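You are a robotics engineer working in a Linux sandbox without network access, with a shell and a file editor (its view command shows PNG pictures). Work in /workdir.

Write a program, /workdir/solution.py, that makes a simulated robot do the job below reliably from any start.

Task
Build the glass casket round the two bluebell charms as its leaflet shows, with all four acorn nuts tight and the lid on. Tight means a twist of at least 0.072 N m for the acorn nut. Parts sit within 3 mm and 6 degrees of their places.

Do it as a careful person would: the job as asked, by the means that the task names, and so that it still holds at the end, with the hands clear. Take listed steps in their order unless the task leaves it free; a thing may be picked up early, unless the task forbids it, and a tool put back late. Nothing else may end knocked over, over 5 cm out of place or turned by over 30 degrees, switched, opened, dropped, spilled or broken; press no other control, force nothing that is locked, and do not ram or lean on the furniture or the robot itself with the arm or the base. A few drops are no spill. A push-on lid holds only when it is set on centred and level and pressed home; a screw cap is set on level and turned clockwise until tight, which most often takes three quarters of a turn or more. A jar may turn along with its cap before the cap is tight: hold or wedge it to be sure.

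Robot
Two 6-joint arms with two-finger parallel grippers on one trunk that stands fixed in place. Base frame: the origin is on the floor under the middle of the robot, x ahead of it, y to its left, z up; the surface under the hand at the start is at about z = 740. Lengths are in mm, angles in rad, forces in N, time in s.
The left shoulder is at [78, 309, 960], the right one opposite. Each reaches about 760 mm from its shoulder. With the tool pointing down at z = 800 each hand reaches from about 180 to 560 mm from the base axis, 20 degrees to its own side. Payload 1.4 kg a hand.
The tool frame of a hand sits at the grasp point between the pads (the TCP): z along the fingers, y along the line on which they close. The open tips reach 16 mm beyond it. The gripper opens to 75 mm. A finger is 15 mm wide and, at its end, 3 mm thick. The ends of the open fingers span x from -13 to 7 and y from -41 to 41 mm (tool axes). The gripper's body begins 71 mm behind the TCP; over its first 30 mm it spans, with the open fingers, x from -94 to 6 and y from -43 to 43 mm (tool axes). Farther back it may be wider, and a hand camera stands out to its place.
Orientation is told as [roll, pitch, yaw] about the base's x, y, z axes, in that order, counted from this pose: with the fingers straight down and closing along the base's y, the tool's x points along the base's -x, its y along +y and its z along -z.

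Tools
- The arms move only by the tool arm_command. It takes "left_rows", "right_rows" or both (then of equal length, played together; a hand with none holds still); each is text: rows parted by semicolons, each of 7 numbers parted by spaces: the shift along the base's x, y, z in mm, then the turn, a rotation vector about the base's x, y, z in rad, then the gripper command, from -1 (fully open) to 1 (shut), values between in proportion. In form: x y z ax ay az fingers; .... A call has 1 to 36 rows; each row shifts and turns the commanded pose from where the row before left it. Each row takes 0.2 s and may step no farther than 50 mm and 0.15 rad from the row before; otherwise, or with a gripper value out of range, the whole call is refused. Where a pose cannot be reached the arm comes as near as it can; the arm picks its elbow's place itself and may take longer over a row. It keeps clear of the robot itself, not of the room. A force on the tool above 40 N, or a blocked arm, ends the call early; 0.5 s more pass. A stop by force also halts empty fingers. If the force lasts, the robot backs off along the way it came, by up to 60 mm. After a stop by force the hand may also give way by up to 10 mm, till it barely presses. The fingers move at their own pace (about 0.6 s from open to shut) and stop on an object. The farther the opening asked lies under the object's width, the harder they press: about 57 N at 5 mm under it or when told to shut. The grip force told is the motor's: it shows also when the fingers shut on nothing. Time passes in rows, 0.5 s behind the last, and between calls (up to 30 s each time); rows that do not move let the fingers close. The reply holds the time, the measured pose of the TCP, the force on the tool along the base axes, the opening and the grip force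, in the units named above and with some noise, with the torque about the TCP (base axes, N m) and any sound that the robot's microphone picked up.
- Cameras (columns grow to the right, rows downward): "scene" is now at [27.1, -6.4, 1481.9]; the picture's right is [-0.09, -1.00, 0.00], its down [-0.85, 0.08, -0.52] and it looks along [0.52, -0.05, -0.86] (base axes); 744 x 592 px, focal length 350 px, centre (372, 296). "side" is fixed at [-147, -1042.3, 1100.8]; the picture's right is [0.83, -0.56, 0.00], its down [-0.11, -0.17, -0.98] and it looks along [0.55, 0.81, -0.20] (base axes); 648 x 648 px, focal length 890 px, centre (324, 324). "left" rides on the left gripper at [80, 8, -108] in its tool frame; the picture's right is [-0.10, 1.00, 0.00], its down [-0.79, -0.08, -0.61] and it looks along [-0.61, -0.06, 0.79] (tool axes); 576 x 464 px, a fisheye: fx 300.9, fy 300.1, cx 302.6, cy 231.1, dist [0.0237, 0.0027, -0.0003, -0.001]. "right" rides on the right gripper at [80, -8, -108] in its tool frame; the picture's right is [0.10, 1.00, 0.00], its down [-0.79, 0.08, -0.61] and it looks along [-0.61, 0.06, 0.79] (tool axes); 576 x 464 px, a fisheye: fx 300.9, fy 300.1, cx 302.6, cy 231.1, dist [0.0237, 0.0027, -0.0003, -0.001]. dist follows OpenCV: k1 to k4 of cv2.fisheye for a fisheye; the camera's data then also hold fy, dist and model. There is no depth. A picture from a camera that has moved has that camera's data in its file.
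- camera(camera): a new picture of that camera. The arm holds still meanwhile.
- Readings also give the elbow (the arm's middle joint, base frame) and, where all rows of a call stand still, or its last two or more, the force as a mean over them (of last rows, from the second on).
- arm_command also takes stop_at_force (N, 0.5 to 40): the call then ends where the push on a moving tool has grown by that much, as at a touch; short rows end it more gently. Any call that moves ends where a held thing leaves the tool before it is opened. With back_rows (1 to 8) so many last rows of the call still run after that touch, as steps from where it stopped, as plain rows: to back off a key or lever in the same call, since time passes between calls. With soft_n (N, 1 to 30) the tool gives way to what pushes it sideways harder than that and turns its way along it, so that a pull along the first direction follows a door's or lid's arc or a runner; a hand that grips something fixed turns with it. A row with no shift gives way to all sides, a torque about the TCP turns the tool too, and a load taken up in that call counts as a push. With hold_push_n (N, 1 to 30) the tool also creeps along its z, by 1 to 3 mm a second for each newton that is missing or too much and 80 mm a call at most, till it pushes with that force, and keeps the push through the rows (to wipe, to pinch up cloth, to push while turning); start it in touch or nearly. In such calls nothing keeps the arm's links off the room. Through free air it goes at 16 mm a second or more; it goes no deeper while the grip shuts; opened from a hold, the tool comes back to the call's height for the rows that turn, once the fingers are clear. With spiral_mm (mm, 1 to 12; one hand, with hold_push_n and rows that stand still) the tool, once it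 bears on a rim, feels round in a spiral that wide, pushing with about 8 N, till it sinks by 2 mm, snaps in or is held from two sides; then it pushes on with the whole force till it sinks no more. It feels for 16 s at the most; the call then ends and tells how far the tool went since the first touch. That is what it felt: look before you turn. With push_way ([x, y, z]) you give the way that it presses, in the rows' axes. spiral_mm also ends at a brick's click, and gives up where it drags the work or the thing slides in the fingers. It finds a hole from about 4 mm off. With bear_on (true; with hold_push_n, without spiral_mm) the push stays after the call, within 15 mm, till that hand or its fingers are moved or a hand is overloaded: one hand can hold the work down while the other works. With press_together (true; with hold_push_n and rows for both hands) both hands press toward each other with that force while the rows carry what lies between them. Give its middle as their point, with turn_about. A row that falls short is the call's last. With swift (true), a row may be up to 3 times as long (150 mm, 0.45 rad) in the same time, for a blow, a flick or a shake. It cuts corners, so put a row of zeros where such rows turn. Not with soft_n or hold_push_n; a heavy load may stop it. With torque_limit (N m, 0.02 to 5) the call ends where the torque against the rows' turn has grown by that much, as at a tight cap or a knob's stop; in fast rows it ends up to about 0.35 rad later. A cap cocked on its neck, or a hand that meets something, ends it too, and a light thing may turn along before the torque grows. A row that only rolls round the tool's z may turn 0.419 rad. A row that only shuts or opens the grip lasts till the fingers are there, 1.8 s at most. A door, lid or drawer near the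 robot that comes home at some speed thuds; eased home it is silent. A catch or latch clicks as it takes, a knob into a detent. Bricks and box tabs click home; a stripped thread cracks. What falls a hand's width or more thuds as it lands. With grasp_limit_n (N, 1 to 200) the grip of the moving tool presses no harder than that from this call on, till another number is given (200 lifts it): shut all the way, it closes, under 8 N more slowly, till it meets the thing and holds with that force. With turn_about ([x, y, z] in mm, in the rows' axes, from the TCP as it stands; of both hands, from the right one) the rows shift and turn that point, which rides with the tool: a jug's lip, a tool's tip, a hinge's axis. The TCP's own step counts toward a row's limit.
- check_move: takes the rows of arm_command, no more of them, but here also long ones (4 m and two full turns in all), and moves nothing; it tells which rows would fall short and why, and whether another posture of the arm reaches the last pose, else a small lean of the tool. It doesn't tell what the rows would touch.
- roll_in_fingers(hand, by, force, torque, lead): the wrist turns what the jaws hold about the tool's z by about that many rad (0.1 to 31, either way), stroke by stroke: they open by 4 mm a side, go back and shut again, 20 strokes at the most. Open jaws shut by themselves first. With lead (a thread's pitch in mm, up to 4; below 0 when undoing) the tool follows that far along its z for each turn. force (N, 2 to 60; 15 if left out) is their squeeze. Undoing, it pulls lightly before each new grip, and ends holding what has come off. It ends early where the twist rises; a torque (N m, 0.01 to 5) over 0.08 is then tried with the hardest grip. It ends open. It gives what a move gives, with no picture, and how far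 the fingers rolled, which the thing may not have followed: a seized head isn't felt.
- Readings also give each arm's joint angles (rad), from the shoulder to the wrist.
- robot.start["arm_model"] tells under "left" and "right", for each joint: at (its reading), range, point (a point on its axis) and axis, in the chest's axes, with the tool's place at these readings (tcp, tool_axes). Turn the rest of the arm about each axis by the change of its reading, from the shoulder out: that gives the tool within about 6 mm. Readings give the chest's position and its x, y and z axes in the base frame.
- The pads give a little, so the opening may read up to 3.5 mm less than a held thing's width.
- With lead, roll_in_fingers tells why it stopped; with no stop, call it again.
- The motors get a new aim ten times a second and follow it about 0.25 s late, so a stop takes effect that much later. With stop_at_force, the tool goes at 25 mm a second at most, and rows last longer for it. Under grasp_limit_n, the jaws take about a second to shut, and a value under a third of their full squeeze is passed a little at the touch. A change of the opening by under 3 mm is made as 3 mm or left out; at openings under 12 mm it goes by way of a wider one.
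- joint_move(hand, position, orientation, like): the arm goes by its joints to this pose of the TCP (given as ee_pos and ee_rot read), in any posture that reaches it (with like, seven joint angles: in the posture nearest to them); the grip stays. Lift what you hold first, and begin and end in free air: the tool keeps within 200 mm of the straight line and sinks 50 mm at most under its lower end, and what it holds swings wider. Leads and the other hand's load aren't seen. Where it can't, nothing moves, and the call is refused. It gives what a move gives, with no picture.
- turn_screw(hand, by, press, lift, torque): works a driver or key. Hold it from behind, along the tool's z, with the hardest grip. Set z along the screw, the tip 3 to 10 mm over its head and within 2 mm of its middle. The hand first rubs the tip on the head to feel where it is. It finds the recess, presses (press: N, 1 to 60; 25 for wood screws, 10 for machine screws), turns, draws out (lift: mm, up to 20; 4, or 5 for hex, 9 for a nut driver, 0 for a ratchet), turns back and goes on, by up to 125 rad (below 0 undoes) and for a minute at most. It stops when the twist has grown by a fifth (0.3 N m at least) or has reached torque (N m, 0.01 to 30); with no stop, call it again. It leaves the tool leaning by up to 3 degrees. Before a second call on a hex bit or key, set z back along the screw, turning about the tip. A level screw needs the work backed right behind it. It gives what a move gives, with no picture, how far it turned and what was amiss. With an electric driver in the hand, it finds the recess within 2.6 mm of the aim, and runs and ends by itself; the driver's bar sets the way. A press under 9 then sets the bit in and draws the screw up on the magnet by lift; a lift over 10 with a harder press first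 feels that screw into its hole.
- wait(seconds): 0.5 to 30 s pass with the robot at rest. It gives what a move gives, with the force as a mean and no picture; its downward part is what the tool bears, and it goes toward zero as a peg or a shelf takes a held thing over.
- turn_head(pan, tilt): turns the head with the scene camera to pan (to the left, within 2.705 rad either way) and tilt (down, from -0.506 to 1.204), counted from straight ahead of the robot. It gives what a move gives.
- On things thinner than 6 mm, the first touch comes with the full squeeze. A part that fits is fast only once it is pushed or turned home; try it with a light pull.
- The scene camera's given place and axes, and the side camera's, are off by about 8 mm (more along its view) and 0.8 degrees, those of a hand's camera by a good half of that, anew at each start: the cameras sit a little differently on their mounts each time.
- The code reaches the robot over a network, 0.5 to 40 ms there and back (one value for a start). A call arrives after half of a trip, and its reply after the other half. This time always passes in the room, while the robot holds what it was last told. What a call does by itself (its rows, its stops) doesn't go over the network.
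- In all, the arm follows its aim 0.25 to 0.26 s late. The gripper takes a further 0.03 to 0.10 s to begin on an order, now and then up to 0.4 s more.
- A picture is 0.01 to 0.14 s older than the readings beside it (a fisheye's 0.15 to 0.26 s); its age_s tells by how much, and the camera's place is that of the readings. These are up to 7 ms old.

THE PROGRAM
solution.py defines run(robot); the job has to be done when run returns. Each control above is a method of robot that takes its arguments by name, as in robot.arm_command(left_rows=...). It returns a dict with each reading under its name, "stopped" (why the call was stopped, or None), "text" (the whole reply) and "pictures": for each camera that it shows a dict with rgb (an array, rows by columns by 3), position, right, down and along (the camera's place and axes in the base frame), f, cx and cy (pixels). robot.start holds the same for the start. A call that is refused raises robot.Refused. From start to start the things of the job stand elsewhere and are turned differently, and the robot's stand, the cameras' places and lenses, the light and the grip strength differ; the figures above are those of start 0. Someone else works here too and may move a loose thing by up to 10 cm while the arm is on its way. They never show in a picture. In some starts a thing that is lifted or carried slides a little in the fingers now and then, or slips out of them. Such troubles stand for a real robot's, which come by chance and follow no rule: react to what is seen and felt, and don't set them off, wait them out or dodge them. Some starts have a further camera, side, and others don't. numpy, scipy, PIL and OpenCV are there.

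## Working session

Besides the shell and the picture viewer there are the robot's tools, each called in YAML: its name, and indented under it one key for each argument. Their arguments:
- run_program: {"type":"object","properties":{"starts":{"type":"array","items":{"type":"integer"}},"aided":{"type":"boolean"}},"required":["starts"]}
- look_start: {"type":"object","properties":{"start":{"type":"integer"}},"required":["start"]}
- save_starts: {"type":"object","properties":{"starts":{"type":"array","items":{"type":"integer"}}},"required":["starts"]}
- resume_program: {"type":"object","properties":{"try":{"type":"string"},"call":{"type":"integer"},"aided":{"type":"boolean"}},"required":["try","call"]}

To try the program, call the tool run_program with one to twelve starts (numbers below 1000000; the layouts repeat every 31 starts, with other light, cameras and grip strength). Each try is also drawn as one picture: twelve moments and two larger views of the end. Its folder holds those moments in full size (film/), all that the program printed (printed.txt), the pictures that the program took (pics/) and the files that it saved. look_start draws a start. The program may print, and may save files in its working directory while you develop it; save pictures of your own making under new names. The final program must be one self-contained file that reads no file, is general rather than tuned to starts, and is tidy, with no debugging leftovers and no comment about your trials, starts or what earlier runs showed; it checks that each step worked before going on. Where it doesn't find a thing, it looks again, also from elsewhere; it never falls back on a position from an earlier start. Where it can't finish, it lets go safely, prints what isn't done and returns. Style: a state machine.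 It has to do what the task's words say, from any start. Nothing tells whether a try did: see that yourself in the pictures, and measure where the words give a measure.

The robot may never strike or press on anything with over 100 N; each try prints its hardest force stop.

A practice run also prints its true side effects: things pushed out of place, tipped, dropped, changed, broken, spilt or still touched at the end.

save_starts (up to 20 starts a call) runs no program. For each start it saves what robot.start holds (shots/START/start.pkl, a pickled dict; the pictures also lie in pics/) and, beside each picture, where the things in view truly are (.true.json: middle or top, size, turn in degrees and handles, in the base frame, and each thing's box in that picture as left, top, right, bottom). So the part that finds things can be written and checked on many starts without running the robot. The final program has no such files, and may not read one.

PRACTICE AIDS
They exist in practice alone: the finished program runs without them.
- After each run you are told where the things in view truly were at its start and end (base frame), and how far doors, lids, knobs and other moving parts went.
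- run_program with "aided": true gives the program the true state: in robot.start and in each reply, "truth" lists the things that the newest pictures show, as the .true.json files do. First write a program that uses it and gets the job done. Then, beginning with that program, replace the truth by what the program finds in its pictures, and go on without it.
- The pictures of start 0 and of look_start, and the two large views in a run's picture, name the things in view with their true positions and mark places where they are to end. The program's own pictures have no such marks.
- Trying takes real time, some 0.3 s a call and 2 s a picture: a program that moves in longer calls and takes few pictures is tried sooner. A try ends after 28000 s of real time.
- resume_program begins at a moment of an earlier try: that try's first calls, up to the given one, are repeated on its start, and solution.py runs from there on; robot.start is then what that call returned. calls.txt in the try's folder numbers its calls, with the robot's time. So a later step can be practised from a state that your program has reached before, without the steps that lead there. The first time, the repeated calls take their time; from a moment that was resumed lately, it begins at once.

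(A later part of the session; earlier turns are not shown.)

```bash
cd /workdir; cat src/a_geometry.py src/b_vision.py
```

```text
"""Builds the glass casket: cushion, charms, panes, rim, acorn nuts, lid.

Lengths are in mm, angles in rad. A pose is a 4 x 4 matrix in the base frame.
"""
import copy
import itertools

import cv2
import numpy as np

TABLE = 740.0
DEG = np.pi / 180
DOWN = np.diag([-1.0, 1.0, -1.0])
UP = np.array([0.0, 0.0, 1.0])
norm = np.linalg.norm


class Trouble(Exception):
    """A step did not work out; the state machine decides what to try next."""


# ---------------------------------------------------------------- poses

def rot(v):
    return cv2.Rodrigues(np.array(v, float))[0]


def log(R):
    return cv2.Rodrigues(np.array(R, float))[0].ravel()


def rx(a):
    c, s = np.cos(a), np.sin(a)
    return np.array([[1, 0, 0], [0, c, -s], [0, s, c]])


def ry(a):
    c, s = np.cos(a), np.sin(a)
    return np.array([[c, 0, s], [0, 1, 0], [-s, 0, c]])


def rz(a):
    c, s = np.cos(a), np.sin(a)
    return np.array([[c, -s, 0], [s, c, 0], [0, 0, 1]])


def pose(R=None, p=(0, 0, 0)):
    T = np.eye(4)
    T[:3, 3] = p
    if R is not None:
        T[:3, :3] = R
    return T


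def inv(T):
    return pose(T[:3, :3].T, -T[:3, :3].T @ T[:3, 3])


def apply(T, P):
    return np.asarray(P, float) @ T[:3, :3].T + T[:3, 3]


def shift(x=0.0, y=0.0, z=0.0):
    return pose(None, (x, y, z))


def flat(x, y, z, yaw):
    return pose(rz(yaw), (x, y, z))


def twist(v):
    return pose(rot(v[3:]), v[:3])


def between(A, B):
    """Shift and turn, along the base's axes, that bring pose A to pose B."""
    return np.r_[B[:3, 3] - A[:3, 3], log(B[:3, :3] @ A[:3, :3].T)]


def moved(T, step):
    return pose(rot(step[3:]) @ T[:3, :3], T[:3, 3] + step[:3])


def heading(T):
    return np.arctan2(T[1, 0] - T[0, 1], T[0, 0] + T[1, 1])


def slant(T):
    return np.arccos(np.clip(T[2, 2], -1, 1))


def wrap(a, period=2 * np.pi):
    return (a + period / 2) % period - period / 2


def unit(v):
    return np.asarray(v, float) / (norm(v) + 1e-12)


def levelled(T):
    return flat(*T[:3, 3], heading(T))


def hand_pose(p, yaw, tilt=0.0, lean=0.0):
    """Tool pose; tilt swings the fingers away from the camera, lean to the side."""
    return pose(rz(yaw) @ ry(-tilt) @ rx(lean) @ DOWN, p)


# ---------------------------------------------------------------- arm kinematics

JOINT_LOW = np.array([-2.583, -1.535, 0.035, -1.535, 0.035, -2.059])
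JOINT_HIGH = np.array([3.019, 2.059, 3.054, 1.535, 3.106, 2.059])
UPPER_ARM, FOREARM, WRIST = 264.0, np.array([245.0, 0, 60]), 74.0
WRIST_TO_TCP = np.array([-44.0, 0, -166.3])
LINK_MASS = np.array([0, 1.3, 1.0, 0.45, 0.35, 0.6])


def shoulder(side):
    return np.array([60.0, 300.0 * side, 960.0])


def chain(side, q):
    """The tool pose, and a point on and the direction of each joint's axis."""
    points, axes = np.zeros((6, 3)), np.zeros((6, 3))
    R, points[0], axes[0] = rz(-side * q[0]), shoulder(side), -side * UP
    points[1], axes[1:4] = points[0] + 20 * R[:, 0], R[:, 1]
    R = R @ ry(q[1])
    points[2] = points[1] + UPPER_ARM * R[:, 2]
    R = R @ ry(q[2] - np.pi / 2)
    points[3] = points[2] + R @ FOREARM
    R = R @ ry(q[3] - np.pi / 2)
    points[4:], axes[4] = points[3] - WRIST * R[:, 2], side * R[:, 0]
    R = R @ rx(side * (q[4] - np.pi / 2)) @ rz(side * q[5])
    axes[5] = side * R[:, 2]
    return pose(R @ DOWN, points[5] + R @ WRIST_TO_TCP), points, axes


def forward(side, q):
    return chain(side, q)[0]


def inverse(side, T):
    """Joint angles for a tool pose, and the reach that the arm has to spare there."""
    w = apply(T, WRIST_TO_TCP) - shoulder(side)
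    azimuth = np.arctan2(w[1], w[0])
    M = rz(-azimuth) @ T[:3, :3] @ DOWN
    pitch, roll = np.arctan2(M[0, 2], M[2, 2]), np.arcsin(np.clip(-M[1, 2], -1, 1))
    N = (ry(pitch) @ rx(roll)).T @ M
    x, z = np.hypot(w[0], w[1]) - 20 + WRIST * np.sin(pitch), w[2] + WRIST * np.cos(pitch)
    a, b, d = UPPER_ARM, norm(FOREARM), np.hypot(x, z)
    bend = np.arccos(np.clip((d * d - a * a - b * b) / (2 * a * b), -1, 1))
    lift = np.arctan2(x, z) - np.arctan2(b * np.sin(bend), a + b * np.cos(bend))
    elbow = bend + np.arctan2(FOREARM[2], FOREARM[0])
    return np.array([-side * azimuth, lift, elbow, pitch - lift - elbow + np.pi,
                     side * roll + np.pi / 2, side * np.arctan2(N[1, 0], N[0, 0])]), a + b - d


def gravity_torques(side, q):
    T, points, axes = chain(side, q)
    centres = (points + np.vstack([points[1:], apply(T, (-35, 0, -90))])) / 2
    centres[5] = apply(T, (-35, 0, -90))
    mass = np.cumsum(LINK_MASS[::-1])[::-1, None]
    moment = np.cumsum((centres * LINK_MASS[:, None])[::-1], 0)[::-1] - mass * points
    return 9.8e-3 * (moment[:, 0] * axes[:, 1] - moment[:, 1] * axes[:, 0])


# ---------------------------------------------------------------- pictures

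class View:
    """A picture with its lens and the camera's pose."""

    def __init__(self, picture):
        self.picture, self.rgb = picture, picture["rgb"]
        self.focal = np.array([picture["f"], picture.get("fy", picture["f"])])
        self.centre = np.array([picture["cx"], picture["cy"]])
        self.dist = picture.get("dist")
        axes = np.array([picture["right"], picture["down"], picture["along"]], float).T
        self.pose = pose(rot(log(axes)), picture["position"])
        self.size = np.array(self.rgb.shape[1::-1])
        self.image = cv2.GaussianBlur(self.rgb.astype(np.float32), (0, 0), 0.6)
        self.hidden, self.maps = np.zeros(self.rgb.shape[:2], np.uint8), None

    def _stretch(self, angle):
        t, k = np.minimum(angle * angle, 2.5), self.dist
        return 1 + t * (k[0] + t * (k[1] + t * (k[2] + t * k[3])))

    def project(self, P):
        """Pixels of points that are given in the camera's frame."""
        if self.dist is None:
            scale = 1 / np.maximum(P[..., 2], 1e-3)
        else:
            r = np.maximum(np.hypot(P[..., 0], P[..., 1]), 1e-9)
            angle = np.arctan2(r, P[..., 2])
            scale = angle * self._stretch(angle) / r
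        return self.centre + self.focal * P[..., :2] * scale[..., None]

    def pixel(self, P):
        return self.project(apply(inv(self.pose), P))

    def ray(self, uv):
        xy = (np.asarray(uv, float) - self.centre) / self.focal
        r = np.maximum(norm(xy, axis=-1, keepdims=True), 1e-9)
        angle = np.arctan(r) if self.dist is None else r
        if self.dist is not None:
            for _ in range(8):
                angle = r / self._stretch(angle)
        return np.concatenate([xy / r * np.sin(angle), np.cos(angle)], -1)

    def on_level(self, uv, z):
        d = self.ray(uv) @ self.pose[:3, :3].T
        return self.pose[:3, 3] + d * (z - self.pose[2, 3]) / d[..., 2:]

    def sample(self, uv, image=None):
        image = self.image if image is None else image
        grid = uv.reshape(-1, uv.shape[-2], 2).astype(np.float32)
        out = cv2.remap(image, grid, None, cv2.INTER_LINEAR, borderMode=cv2.BORDER_REPLICATE)
        return out.reshape(uv.shape[:-1] + image.shape[2:])

    def shows(self, uv):
        inside = ((uv > 3) & (uv < self.size - 4)).all(-1)
        at = np.clip(np.round(uv), 0, self.size - 1).astype(int)
        return inside & (self.hidden[at[..., 1], at[..., 0]] == 0)

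    def hide(self, P, margin=3):
        """Marks the outline of a convex body (corners in the camera's frame) as not to be used."""
        corners = P[cv2.convexHull(self.project(P).astype(np.float32), returnPoints=False).ravel()]
        steps = np.linspace(0, 1, 6)[:-1, None]
        edge = corners[:, None] * (1 - steps) + np.roll(corners, -1, 0)[:, None] * steps
        outline = np.round(self.project(edge.reshape(-1, 3))).astype(np.int32)
        cv2.fillPoly(self.hidden, [outline], 1)
        cv2.polylines(self.hidden, [outline], True, 1, 2 * margin + 1)

    def brass(self):
        """The same view, showing only how yellow each pixel is."""
        view = copy.copy(self)
        yellow = (self.image[..., 1] - self.image[..., 2]) / (self.image.sum(2) + 6)
        view.image, view.maps = np.repeat(200 * yellow[..., None], 3, 2), None
        return view

    def without(self, *bodies, margin=3):
        """The same view with the outlines of convex bodies (corners in the base frame) left out."""
        view = copy.copy(self)
        view.hidden, view.maps = self.hidden.copy(), None
        for body in bodies:
            view.hide(apply(inv(self.pose), body), margin)
        return view


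# ---------------------------------------------------------------- edge models

def box_corners(low, high):
    return np.array(list(itertools.product(*zip(low, high))), float)


class Shape:
    """The edges of a thing as sample points, with boxes that may hide them."""

    def __init__(self):
        self.points, self.tangents = np.zeros((0, 3)), np.zeros((0, 3))
        self.rods, self.boxes = [], []

    def _add(self, points, tangents):
        self.points = np.vstack([self.points, points])
        self.tangents = np.vstack([self.tangents, tangents])

    def line(self, a, b, count, trim=1.0):
        a, b = np.array(a, float), np.array(b, float)
        length, along = norm(b - a), unit(b - a)
        at = np.linspace(trim, length - trim, count) if count > 1 else np.array([length / 2])
        self._add(a + at[:, None] * along, np.tile(along, (count, 1)))

    def loop(self, corners, z, counts, trim=1.0):
        for i, a in enumerate(corners):
            self.line([*a, z], [*corners[(i + 1) % len(corners)], z], counts[i % len(counts)], trim)

    def rectangle(self, x, y, z, counts):
        self.loop([(-x, -y), (x, -y), (x, y), (-x, y)], z, counts, 3)

    def circle(self, centre, radius, count, half_arc=np.pi):
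        a = (2 * np.arange(count) + 1 - count) * half_arc / count
        self._add(np.array(centre) + radius * np.c_[np.cos(a), np.sin(a), 0 * a],
                  np.c_[-np.sin(a), np.cos(a), 0 * a])

    def rod(self, a, b, radius, count):
        self.rods.append((np.array(a, float), np.array(b, float), radius, count))

    def box(self, a, b):
        self.boxes.append((np.minimum(a, b), np.maximum(a, b)))

    def join(self, other, T, edges=True):
        """Takes in another shape that sits square to this one, at pose T."""
        for corners in other.boxes:
            self.box(*apply(T, corners))
        if edges:
            self._add(apply(T, other.points), other.tangents @ T[:3, :3].T)
            self.rods += [(*apply(T, (a, b)), radius, count) for a, b, radius, count in other.rods]
        return self

    def edges(self, eye):
        """Points and tangents of the edges that an eye at that place sees."""
        points, tangents = [self.points], [self.tangents]
        for a, b, radius, count in self.rods:
            along = unit(b - a)
            toward = eye - a - along * ((eye - a) @ along)
            sine = radius / norm(toward)
            aside = np.cross(along, unit(toward)) * np.sqrt(max(1 - sine * sine, 0))
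            for s in (1, -1):
                points.append(np.linspace(a, b, count) + radius * (s * aside + unit(toward) * sine))
                tangents.append(np.tile(along, (count, 1)))
        points, tangents = np.vstack(points), np.vstack(tangents)
        if not self.boxes:
            return points, tangents
        low, high = np.array(self.boxes).transpose(1, 0, 2)
        d = (eye - points)[:, None] + 1e-7
        a, b = (low + 0.12 - points[:, None]) / d, (high - 0.12 - points[:, None]) / d
        enter, leave = np.minimum(a, b).max(2), np.maximum(a, b).min(2)
        seen = ~((leave > np.maximum(enter, 0)) & (enter < 1)).any(1)
        return points[seen], tangents[seen]


class Turned(Shape):
    """A convex body of revolution about z: its outline counts as an edge, too."""

    def __init__(self, profile):
        super().__init__()
        a = np.arange(40) * np.pi / 20
        self.skin = np.vstack([np.c_[r * np.cos(a), r * np.sin(a), z + 0 * a] for z, r in profile])

    def edges(self, eye):
        ahead = unit(self.skin.mean(0) - eye)
        across = unit(np.cross(ahead, np.eye(3)[abs(ahead).argmin()]))
        rays = self.skin - eye
        seen = np.c_[rays @ across, rays @ np.cross(ahead, across)] / (rays @ ahead)[:, None] * 1000
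        hull = cv2.convexHull(seen.astype(np.float32), returnPoints=False).ravel()
        hull = np.r_[hull, hull[0]]
        run = np.r_[0, np.cumsum(norm(np.diff(seen[hull], axis=0), axis=1))]
        at = (np.arange(48) + np.array([[0], [-0.4], [0.4]])) * run[-1] / 48 % run[-1]
        outline, before, after = np.stack([np.interp(at, run, c) for c in self.skin[hull].T], -1)
        tangents = after - before - np.outer((after - before) @ ahead, ahead)
        points, inner = super().edges(eye)
        return np.vstack([outline, points]), np.vstack([tangents / norm(tangents, axis=1)[:, None], inner])


def edge_pixels(view, shape, T):
    """Usable edge points of a shape at pose T, with their pixels, tangents and normals."""
    points, tangents = shape.edges(apply(inv(T), view.pose[:3, 3]))
    seen = inv(view.pose) @ T
    uv = view.project(apply(seen, points))
    along = view.project(apply(seen, points + 0.2 * tangents)) - uv
    length = norm(along, axis=1)
    keep = view.shows(uv) & (length * norm(seen[:3, 3]) > 12)
    along = along[keep] / length[keep, None]
    return points[keep], uv[keep], along, np.c_[-along[:, 1], along[:, 0]]


def nearest_edges(view, uv, along, normal, span, sigma):
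    """Offset along the normal, and weight, of the likeliest colour step near each pixel."""
    offsets = np.arange(-span - 1.5, span + 1.51, 0.5)
    grid = uv[:, None] + offsets[None, :, None] * normal[:, None]
    profile = sum(view.sample(grid + s * along[:, None]) for s in (-1, 0, 1)) / 3
    step = norm(profile[:, 2:] - profile[:, :-2], axis=2)
    mid, offsets = step[:, 1:-1], offsets[2:-2]
    peak = (mid >= step[:, :-2]) & (mid > step[:, 2:])
    merit = peak * mid / (mid + 15) * np.exp(-0.5 * (offsets / sigma) ** 2)
    i, j = np.arange(len(uv)), merit.argmax(1)
    a, b, c = step[i, j], step[i, j + 1], step[i, j + 2]
    found = (merit[i, j] > 0) & (b > 4)
    return found * (offsets[j] + 0.25 * (a - c) / np.minimum(a - 2 * b + c, -1e-6)), found * b / (b + 15)


class Fit:
    """A shape's pose, how well it fits, on how many points, and how sure it is."""

    def __init__(self, T, score=0.0, count=0, information=None):
        self.pose, self.score, self.count, self.information = T, score, count, information


def best(fits):
    return max(fits, key=lambda fit: fit.score, default=Fit(None))


FREE = (20, 20, 20, 0.15, 0.15, 0.15)


def refine(views, shape, T, spread=FREE, span=8, prior=None, axes=np.eye(3)):
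    """Moves a shape from T until its edges lie on those of the pictures, held to `prior` within `spread`."""
    prior, axes = T if prior is None else prior, np.kron(np.eye(2), axes)
    stiffness = axes @ np.diag(1 / np.square(spread)) @ axes.T
    steps = np.diag([0.01] * 3 + [1e-4] * 3)
    for reach, sigma in ((8, 6), (6, 4), (4, 3), (3, 2), (2, 1.5), (2, 1), (2, 1)):
        if reach > span:
            continue
        matches = []
        for view in views:
            points, uv, along, normal = edge_pixels(view, shape, T)
            if len(points) >= 12:
                offset, strength = nearest_edges(view, uv, along, normal, reach, sigma)
                matches.append((view, points, uv + offset[:, None] * normal, normal, strength, offset))
        if not matches:
            return Fit(T)
        strength, offset = (np.concatenate([match[i] for match in matches]) for i in (4, 5))
        for _ in range(2):
            trials = [T] + [moved(T, step) for step in steps]
            miss = np.hstack([((view.pixel(np.array([apply(A, points) for A in trials])) - target) * normal).sum(2)
                              for view, points, target, normal, _, _ in matches])
            J = (miss[1:] - miss[0]).T / steps.diagonal()
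            weight = strength / (1 + (miss[0] / (0.4 * sigma)) ** 2) / (0.5 * sigma) ** 2
            information = J.T @ (J * weight[:, None])
            pull = J.T @ (weight * miss[0]) + stiffness @ between(prior, T)
            T = moved(T, -np.linalg.solve(information + stiffness, pull))
    return Fit(T, (strength * np.exp(-0.5 * (offset / 0.6) ** 2)).mean(), len(offset), information)


def edge_maps(view):
    """Edge strength of the picture for eight directions of the normal."""
    if view.maps is None:
        gx, gy = (cv2.Sobel(view.image, cv2.CV_32F, *d, scale=1 / 8) for d in ((1, 0), (0, 1)))
        xx, xy, yy = (gx * gx).sum(2), (gx * gy).sum(2), (gy * gy).sum(2)
        across = [np.sqrt(abs(xx * np.cos(a) ** 2 + xy * np.sin(2 * a) + yy * np.sin(a) ** 2))
                  for a in np.arange(8) * np.pi / 8]
        clean = [np.maximum(across[i] - across[i - 4], 0) * (view.hidden == 0) for i in range(8)]
        view.maps = [cv2.GaussianBlur((c / (c + 8)).astype(np.float32), (0, 0), 1.2) for c in clean]
    return view.maps


def slide(view, shape, guesses, span, level=False):
    """Slides each guessed pose over the picture, or on its level, to where it fits best; best ones first."""
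    maps, found = [np.pad(m, span) for m in edge_maps(view)], []
    for T in guesses:
        points, uv, _, normal = edge_pixels(view, shape, T)
        if len(uv) < 12:
            continue
        bins = np.round(np.arctan2(normal[:, 1], normal[:, 0]) * 8 / np.pi).astype(int) % 8
        total = sum(maps[b][y:y + 2 * span + 1, x:x + 2 * span + 1]
                    for (x, y), b in zip(np.round(uv).astype(int), bins))
        move = np.array(np.unravel_index(total.argmax(), total.shape))[::-1] - span
        middle = uv.mean(0)
        if level:
            height = apply(T, points)[:, 2].mean()
            change = shift(*(view.on_level(middle + move, height) - view.on_level(middle, height)))
        else:
            change = view.pose @ pose(rot(np.cross(view.ray(middle), view.ray(middle + move)))) @ inv(view.pose)
        found.append((total.max() / (len(uv) + 20), change @ T))
    return [T for _, T in sorted(found, key=lambda f: -f[0])]


def search(view, shape, T, span, turns=(-0.08, -0.04, 0, 0.04, 0.08), scales=(0.95, 1, 1.05), **options):
    """Fits a shape that lies within `span` pixels of pose T."""
    sight = T[:3, 3] - view.pose[:3, 3]
    guesses = [moved(T, np.r_[sight * (scale - 1), 0, 0, turn]) for turn in turns for scale in scales]
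    return best(refine([view], shape, guess, **options) for guess in slide(view, shape, guesses, span)[:3])
```

```bash
cd /workdir; cat src/c_shapes.py src/d_arm.py
```

```text
# ---------------------------------------------------------------- the parts (origin: middle of the underside)

CORNERS = np.array([(1, 1), (-1, 1), (-1, -1), (1, -1)])
STUDS = CORNERS * (57.0, 37.0)
FLOOR, POST_TOP, STUD_TOP = 11.6, 58.0, 67.0
BOARD, RIM_THICK, RIM_REST = 8.0, 4.0, 17.0
PANE_HEIGHT, PANE_PITCH = 45.5, 48.0
RECESS, RECESS_FLOOR, BAIL = 26.2, 10.0, np.array([30.3, 0, 4.5])
NUT_PROFILE = ((0, 5.6), (0.6, 6.2), (7.8, 6.2), (10.2, 5.3), (12.5, 4.5), (14.8, 3.05), (17.1, 0.3))


def base_shape():
    shape = Shape()
    shape.box((-64.75, -44.8, 7.8), (64.75, 44.8, FLOOR))
    for z in (7.8, FLOOR):
        shape.rectangle(64.75, 44.8, z, (20, 14))
    o, s, d = 6, 1.9, 2.6
    section = np.array([(o, o), (-o, o), (-o, s), (-d, s), (-d, -s), (-o, -s),
                        (-o, -o), (-s, -o), (-s, -d), (s, -d), (s, -o), (o, -o)])
    for sign, stud in zip(CORNERS, STUDS):
        outline = stud + section * sign
        shape.loop(outline, POST_TOP, (5, 2, 1, 1, 1, 2, 2, 1, 1, 1, 2, 5), 1.2)
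        for i in (0, 1, 2, 5, 6, 7, 10, 11):
            shape.line([*outline[i], FLOOR], [*outline[i], POST_TOP], 9, 3)
        for a, b in (((-d, -d), (o, o)), ((-o, s), (o, o)), ((s, -o), (o, o)), ((-o, -o), (-s, -s))):
            shape.box([*(stud + sign * a), FLOOR], [*(stud + sign * b), POST_TOP])
        shape.rod([*stud, POST_TOP + 2], [*stud, STUD_TOP - 2], 2, 4)
        shape.box([*(stud - 1.3), POST_TOP], [*(stud + 1.3), STUD_TOP])
    for sign in (1, -1):
        shape.rod((-35, sign * 30.8, 12.7), (35, sign * 30.8, 12.7), 0.85, 14)
        shape.rod((sign * 50.7, -17, 12.7), (sign * 50.7, 17, 12.7), 0.85, 8)
    return shape


def rim_shape():
    shape = Shape()
    for z in (0.5, RIM_THICK):
        shape.rectangle(63.85, 43.9, z, (20, 14))
        shape.rectangle(51.1, 31.05, z, (16, 10))
    for sign in (1, -1):
        shape.box((-63.85, sign * 31.05, 0.5), (63.85, sign * 43.9, RIM_THICK))
        shape.box((sign * 51.1, -43.9, 0.5), (sign * 63.85, 43.9, RIM_THICK))
    for stud in STUDS:
        shape.circle([*stud, RIM_THICK], 2.4, 8)
    return shape


def lid_shape():
    shape, x, y, c = Shape(), 56, 36, 11
    outline = [(c - x, -y), (x - c, -y), (x, c - y), (x, y - c), (x - c, y), (c - x, y), (-x, y - c), (-x, c - y)]
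    shape.loop(outline, 10, (18, 3, 10, 3), 1.5)
    shape.rectangle(46, 26, 10, (16, 10))
    shape.box((-4.5, -4.5, 14), (4.5, 4.5, 26))
    shape.rod((0, 0, 20), (0, 0, 24.5), 7, 5)
    return shape


def cushion_shape():
    shape = Shape()
    shape.rectangle(49, 29, 12, (18, 10))
    shape.rectangle(48.4, 28.4, 0.3, (18, 10))
    shape.box((-49, -29, 7), (49, 29, 12))
    shape.box((-48.4, -28.4, 0.3), (48.4, 28.4, 8))
    for sign in (1, -1):
        shape.circle((sign * RECESS, 0, 12), 18.4, 24)
    return shape


def disc_shape():
    shape = Turned(((0, 16.4), (0.6, 17), (7.35, 17), (7.75, 16.6)))
    shape.circle((0, 0, 7.75), 14.7, 24)
    return shape


def add_bail(shape):
    """A charm's bail points along x."""
    shape.circle((BAIL[0], 0, BAIL[2]), 4.9, 12, 2.3)
    shape.rod((19, 0, BAIL[2]), (25, 0, BAIL[2]), 2, 4)
    shape.box((-12, -12, 0), (16.5, 12, 8))
    return shape


def add_pane(shape, half, y=0.0, z=0.0, covered=0.0):
    top, frame = z + PANE_HEIGHT, 3.3
    for s in (1, -1):
        face = y + 1.5 * s
        shape.line((-half, face, top), (half, face, top), 12, 3)
        shape.line((-half, face, top - frame), (half, face, top - frame), 12, 4)
        for end in (half, -half, half - frame, frame - half):
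            shape.line((end, face, z + covered), (end, face, top), 7, 4)
        shape.box((s * half, y - 1.5, z), (s * (half - frame), y + 1.5, top))
    shape.box((-half, y - 1.5, top - frame), (half, y + 1.5, top))


def rack_shape(halves=(34, 54, 34, 54)):
    shape = Shape()
    shape.rectangle(64.7, 94.6, BOARD, (16, 22))
    for k, half in enumerate(halves):
        y = (k - 1.5) * PANE_PITCH
        if half:
            add_pane(shape, half, y, BOARD, 2)
        for s in (1, -1):
            for side, z in ((2.27, 19.6), (7.9, 19.6), (7.9, BOARD)):
                shape.line((-28.5, y + s * side, z), (28.5, y + s * side, z), 8, 2)
            shape.box((-28.5, y + s * 2.27, BOARD), (28.5, y + s * 7.9, 19.6))
    return shape


# ---------------------------------------------------------------- the gripper (tool frame)

FINGER_INNER = np.array([(5.78, 0.19, 15.71), (-4.23, 0.2, 15.88), (-16.82, 0.22, 2.19), (-49.52, 2.44, -33.7)])
FINGER_OUTER = np.array([(6.71, 2.53, 16.95), (6.77, 7.67, -11.6), (6.85, 15.44, -30.44),
                         (6.67, 23.58, -49.58), (3.13, 26.12, -64.26)])
CAMERA_AXES = np.array([[-0.0975, -0.7874, -0.6087], [0.9952, -0.0771, -0.0596], [0, -0.6116, 0.7912]])


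def nominal_mount(side):
    mirror = np.diag([1, side, 1]) @ CAMERA_AXES @ np.diag([side, 1, 1])
    return pose(rot(log(mirror)), (80, 8 * side, -108))


def open_gripper_shape(side):
    shape = Shape()
    for s in (1, -1):
        inner, outer = ((edge + (0, 37.5, 0)) * (1, s * side, 1) for edge in (FINGER_INNER, FINGER_OUTER))
        for i, count in enumerate((4, 10) if s > 0 else (4, 10, 8)):
            shape.line(inner[i], inner[i + 1], count, 2)
        for i, count in enumerate((12, 8, 8, 4) if s > 0 else (12, 8, 8)):
            shape.line(outer[i], outer[i + 1], count, 2)
    shape.line((7.35, 10 * side, -63.8), (7.35, 26 * side, -63.8), 8, 0)
    shape.line((-0.22, -16 * side, -70.31), (-0.22, 0, -70.31), 8, 0)
    return shape


def gripper_solids(gap):
    """Convex pieces that cover the gripper as its own camera sees it."""
    tip = np.vstack([FINGER_INNER[:3], FINGER_OUTER[:2], (6.8, 0.5, -11.6), (-28, 1, -11.6)])
    root = np.vstack([FINGER_OUTER[1:], tip[-2:], FINGER_INNER[3], (6.8, 3, -72), (-94, 3, -66), (6.8, 26, -72)])
    fingers = [(piece + (0, gap / 2, 0)) * (1, s, 1) for s in (1, -1) for piece in (tip, root)]
    return fingers + [box_corners((-60, -43, -110), (8, 43, -63))]


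def gripper_points():
    """Points on one finger (shut, at y > 0) and on the rest of the hand, for keeping clear of things."""
    finger = []
    for z in (16, 13, 10, 6, 2, -3, -8, -14, -20, -27, -34, -42, -50, -58, -66):
        rear = np.interp(-z, (-16, -2, 34, 50, 62), (-4.5, -17, -50, -72, -94))
        thick = np.interp(-z, (-16, 12, 30, 50, 64), (2.8, 7.7, 15.4, 23.6, 26))
        xs = np.linspace(rear, 6.8, int((6.8 - rear) / 6) + 2)
        finger += [(x, y, z) for x in xs for y in (0.2, thick)]
        finger += [(x, y, z) for x in (rear, 6.8) for y in np.arange(5, thick - 2, 6)]
    body = list(itertools.product(np.linspace(-94, 7, 9), np.linspace(-43, 43, 8), (-71,)))
    body += itertools.product((-94, -44, 7), (-43, 0, 43), (-86, -101))
    body += [(-44 + 33 * np.cos(a), 33 * np.sin(a), z) for a in np.arange(8) * np.pi / 4 for z in (-130, -170, -210)]
    camera = box_corners((-14, -14, -24), (14, 14, 2)) @ CAMERA_AXES.T + (80, 0, -108)
    camera = np.vstack([camera + (0, y, 0) for y in (-8, 8)])
    return np.array(finger), np.vstack([body, camera])


FINGER_POINTS, BODY_POINTS = gripper_points()


def hand_points(gap):
    finger = FINGER_POINTS + (0, gap / 2, 0)
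    return np.vstack([finger, finger * (1, -1, 1), BODY_POINTS])


# ---------------------------------------------------------------- one arm

# Joint zeros, give under gravity, play (shoulder turn, two wrist joints), and the tool's seat.
ERROR_SPREAD = np.r_[np.r_[[2.5] * 6, 0.15, 0.15, 0.6, 0.6, 0.1, 0.1, 0.1] * DEG, [0.8] * 3, [0.25 * DEG] * 3]
ERROR_GUESS = np.r_[np.r_[[0] * 6, 0.08, 0.08, 0.1, 0.1, -0.15, 0, 0] * DEG, [0] * 6]
PLAY = 0.15 * DEG


def error_basis(side, q, slack):
    """Matrix that turns the error parameters into link angles minus motor angles."""
    torque = gravity_torques(side, q)
    basis = np.c_[np.eye(6), np.diag(torque - (0, 10, 4.8, 0, 0, 0))[:, 1:5], np.zeros((6, 3))]
    basis[0, 10] = slack
    basis[3, 11], basis[4, 12] = np.tanh(torque[3:5] / 0.04)
    return basis


class Arm:
    """Moves a hand to true poses. `aim` is the commanded pose in the motors' own reckoning."""

    def __init__(self, rig, name):
        self.rig, self.name, self.side = rig, name, 1 if name == "left" else -1
        self.errors = ERROR_GUESS.copy()
        self.mount = nominal_mount(self.side)
        self.q, self.slack, self.grip = None, 0.0, -1.0
        self.note(rig.robot.start)
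        self.aim, self.aim_known = self.reading, False

    def note(self, reply):
        roll, pitch, yaw = reply[self.name + "_ee_rot"]
        self.reading = pose(rz(yaw) @ ry(pitch) @ rx(roll) @ DOWN, reply[self.name + "_ee_pos"])
        q = inverse(self.side, self.reading)[0]
        if self.q is not None:
            self.slack = np.clip(self.slack + (q[0] - self.q[0]) / PLAY, -1, 1)
        self.q, self.gap = q, reply[self.name + "_finger_gap"]
        self.force = np.array(reply[self.name + "_force"])

    def links(self, q, slack=0.0):
        return q + error_basis(self.side, q, slack) @ self.errors[:-6]

    def true(self, q, slack=0.0):
        return forward(self.side, self.links(q, slack)) @ twist(self.errors[-6:])

    @property
    def pose(self):
        return self.true(self.q, self.slack)

    def motors(self, T):
        links = inverse(self.side, T @ inv(twist(self.errors[-6:])))[0]
        q = links - self.errors[:6]
        return q + links - self.links(q)

    def spare(self, T):
        """Reach to spare at a pose, in mm; it is negative, too, near the end of a joint's range."""
        links, reach = inverse(self.side, T)
        q = links - self.errors[:6]
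        room = min((q - JOINT_LOW).min(), (JOINT_HIGH - q).min()) - 0.06
        extension = norm(FOREARM) * np.cos(q[2] - np.arctan2(FOREARM[2], FOREARM[0]))
        motor_reach = UPPER_ARM + norm(FOREARM) - np.sqrt(UPPER_ARM ** 2 + FOREARM @ FOREARM + 2 * UPPER_ARM * extension)
        return min(reach, motor_reach, 1000 * room)

    def azimuth(self, p):
        d = np.asarray(p)[:2] - shoulder(self.side)[:2]
        return np.arctan2(d[1], d[0])

    def distance(self, p):
        return norm(np.asarray(p)[:2] - shoulder(self.side)[:2])

    def rows(self, aims, hold):
        rows = []
        for aim in aims:
            rows.append(" ".join("%.5f" % v for v in (*between(self.aim, aim), self.grip)))
            self.aim = aim
        return rows + ["0 0 0 0 0 0 %.5f" % self.grip] * hold

    def send(self, aims, hold=2, **options):
        """Plays a row for each aim. Returns why the robot stopped early, or None."""
        rows = self.rows(aims, hold)
        for i in range(0, len(rows), 36):
            reply = self.rig.call("arm_command", **{self.name + "_rows": ";".join(rows[i:i + 36])}, **options)
            if reply["stopped"]:
                break
        if reply["stopped"] or set(options) & {"hold_push_n", "soft_n"}:
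            self.lose_aim()
        return reply["stopped"]

    def lose_aim(self):
        self.aim, self.aim_known = self.reading, False

    def regain_aim(self):
        """In free air, sets the commanded pose to a known one."""
        if self.aim_known:
            return
        R = self.reading[:3, :3] @ DOWN
        angles = [np.arctan2(R[2, 1], R[2, 2]), -np.arcsin(R[2, 0]), np.arctan2(R[1, 0], R[0, 0])]
        aim = self.reading
        try:
            self.rig.call("joint_move", hand=self.name, position=aim[:3, 3].tolist(),
                          orientation=[float(a) for a in angles], like=np.insert(self.q, 2, 0).tolist())
            self.aim, self.aim_known = aim, True
        except self.rig.robot.Refused:
            self.lose_aim()

    def swing(self, goals, pace=36.0, hold=2):
        """Goes through the poses by the joints."""
        aims, q0 = [], inverse(self.side, self.aim)[0]
        for goal in goals:
            q1 = self.motors(goal)
            way = [forward(self.side, q0 + (q1 - q0) * u) for u in np.linspace(0, 1, 7)]
            steps = np.array([between(a, b) for a, b in zip(way, way[1:])]) * 6
            length = max(norm(steps[:, :3], axis=1).max(), norm(steps[:, 3:], axis=1).max() * 290)
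            aims += [forward(self.side, q0 + (q1 - q0) * u) for u in eased(length, pace)]
            q0 = q1
        stopped = self.send(aims, hold)
        lag = between(self.aim, self.reading)
        if norm(lag[:3]) > 11 or norm(lag[3:]) > 2.5 * DEG:
            self.lose_aim()
        return stopped

    def glide(self, goal, pace=12.0, hold=2, start=None, **options):
        """Moves the aim along a straight line by as much as lies between `start` (the hand) and the goal."""
        start = self.pose if start is None else start
        step = between(start, goal)
        first, aims = forward(self.side, self.motors(start)), []
        for u in eased(max(norm(step[:3]), norm(step[3:]) * 200), pace):
            there = forward(self.side, self.motors(moved(start, step * u)))
            aims.append(pose(there[:3, :3] @ first[:3, :3].T @ self.aim[:3, :3],
                             self.aim[:3, 3] + there[:3, 3] - first[:3, 3]))
        return self.send(aims, hold, **options)

    def nudge(self, move, **options):
        return self.glide(shift(*move) @ self.pose, **options)

    def settle(self, goal, within=(1.0, 1.0, 2.0), turn=0.6 * DEG, tries=6, axes=np.eye(3)):
        """Corrects the hand's place until it is within the bounds along the given axes."""
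        for _ in range(tries):
            now = self.pose
            miss = (goal[:3, 3] - now[:3, 3]) @ axes
            if (abs(miss) < within).all() and norm(log(goal[:3, :3] @ now[:3, :3].T)) < turn:
                return True
            miss *= abs(miss) > 0.5 * np.array(within)
            if self.glide(pose(goal[:3, :3], now[:3, 3] + axes @ miss), hold=1):
                break
        return False

    def open_to(self, gap):
        self.grip = float(np.clip(1 - gap / 37.5, -1, 1))
        self.send([], hold=2)

    def shut(self, force):
        self.grip = 1.0
        self.send([], hold=2, grasp_limit_n=force)
        return self.gap

    def look(self):
        view = View(self.rig.robot.camera(camera=self.name)["pictures"][self.name])
        view.arm, view.q, view.slack, view.gap = self, self.q, self.slack, self.gap
        view.pose = self.pose @ self.mount
        if self.held is not None:
            self.held.put(self.pose @ self.hold)
        for solid in gripper_solids(self.gap):
            view.hide(apply(inv(self.mount), solid))
        return view

    def find_mount(self, views):
        """Finds the camera's true seat from the open fingers in its pictures."""
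        shape, nominal = open_gripper_shape(self.side), nominal_mount(self.side)
        spread, bare = (6, 6, 6, 0.01, 0.01, 0.01), [View(view.picture) for view in views]
        for view in bare:
            view.pose = nominal
        guesses = [shift(*nominal[:3, 2] * z) for z in range(-15, 16, 3)]
        seat = best(refine([view], shape, guess, spread, prior=np.eye(4))
                    for view in bare[:3] for guess in slide(view, shape, guesses, 20)[:3])
        seat = refine(bare, shape, seat.pose, spread, 3, np.eye(4))
        self.mount = inv(seat.pose) @ nominal
        return seat.score


def eased(length, pace):
    """Fractions of a way, in steps no longer than `pace`, with a gentle start and end."""
    count = int(np.ceil(length / pace + 1e-9))
    if count < 3:
        return np.arange(1, count + 1) / count
    steps = np.r_[0.4, np.ones(count), 0.6, 0.25]
    return np.cumsum(steps) / steps.sum()


# ---------------------------------------------------------------- both arms and their calibration

class Rig:
    """The robot. Sightings of parts that rest on the table tell how far its arms are from their readings."""

    def __init__(self, robot):
        self.robot, self.scene = robot, Scene()
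        self.arms = [Hand(self, "left"), Hand(self, "right")]
        self.left, self.right = self.arms
        self.anchors, self.levels, self.sightings = [], [], []
        self.covariance = np.diag(np.tile(ERROR_SPREAD, 2) ** 2)

    def call(self, control, **arguments):
        self.reply = getattr(self.robot, control)(**arguments)
        for arm in self.arms:
            arm.note(self.reply)
        return self.reply

    def other(self, arm):
        return self.arms[arm is self.left]

    def _misfit(self, arm, q, slack, seen, anchor):
        """Where a part was seen relative to its anchor, and how that changes with the parameters."""
        n = len(ERROR_SPREAD)
        basis = error_basis(arm.side, q, slack)
        end, points, axes = chain(arm.side, q + basis @ arm.errors[:-6])
        tool = end @ twist(arm.errors[-6:])
        T, W = tool @ arm.mount @ seen, flat(*self.anchors[anchor])
        p, R = T[:3, 3], tool[:3, :3]
        J, i, k = np.zeros((6, 2 * n + 4 * len(self.anchors))), n * self.arms.index(arm), 2 * n + 4 * anchor
        J[:, i:i + n - 6] = np.c_[np.cross(axes, p - points), axes].T @ basis
        J[:3, i + n - 6:i + n - 3] = J[3:, i + n - 3:i + n] = R
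        J[:3, i + n - 3:i + n] = np.cross(R.T, p - tool[:3, 3]).T
        J[0, k] = J[1, k + 1] = J[2, k + 2] = J[5, k + 3] = -1
        return between(W, T), J

    def learn(self, view, fit, level, anchor=None):
        """Takes in a sighting of a part lying at that level. Returns its anchor: a new one if it has moved."""
        noise = np.linalg.inv(fit.information + np.diag([0.1] * 3 + [1e3] * 3))
        noise = 3 * noise + np.diag([0.45] * 3 + [0.07 * DEG] * 3) ** 2
        sighting = (view.arm, view.q, view.slack, inv(view.pose) @ fit.pose)
        if anchor is not None:
            miss, J = self._misfit(*sighting, anchor)
            if miss @ np.linalg.solve(J @ self.covariance @ J.T + noise, miss) > 90:
                anchor = None
        if anchor is None:
            anchor = len(self.anchors)
            self.anchors.append(np.array([*fit.pose[:2, 3], level, heading(fit.pose)]))
            self.levels.append(level)
        self.sightings.append((*sighting, anchor, np.linalg.inv(noise)))
        self._solve()
        view.pose = view.arm.true(view.q, view.slack) @ view.arm.mount
        fit.pose = view.pose @ sighting[3]
        return anchor

    def _solve(self):
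        n = len(ERROR_SPREAD)
        prior = np.r_[np.tile(ERROR_SPREAD, 2), np.tile([300, 300, 0.5, 3], len(self.anchors))] ** -2.0
        for _ in range(12):
            H, g = np.diag(prior), np.zeros(len(prior))
            g[:2 * n] = prior[:2 * n] * np.concatenate([arm.errors - ERROR_GUESS for arm in self.arms])
            g[2 * n + 2::4] = prior[2 * n + 2::4] * (np.array(self.anchors)[:, 2] - self.levels)
            for *sighting, weight in self.sightings:
                miss, J = self._misfit(*sighting)
                used = np.flatnonzero(J.any(0))
                JW = J[:, used].T @ weight / np.sqrt(1 + miss @ weight @ miss / 12)
                H[np.ix_(used, used)] += JW @ J[:, used]
                g[used] += JW @ miss
            self.covariance = np.linalg.inv(H)
            step = -self.covariance @ g
            for arm, change in zip(self.arms, step[:2 * n].reshape(2, n)):
                arm.errors += change
            for anchor, change in zip(self.anchors, step[2 * n:].reshape(-1, 4)):
                anchor += change
            if -step @ g < 0.3:
                break
```

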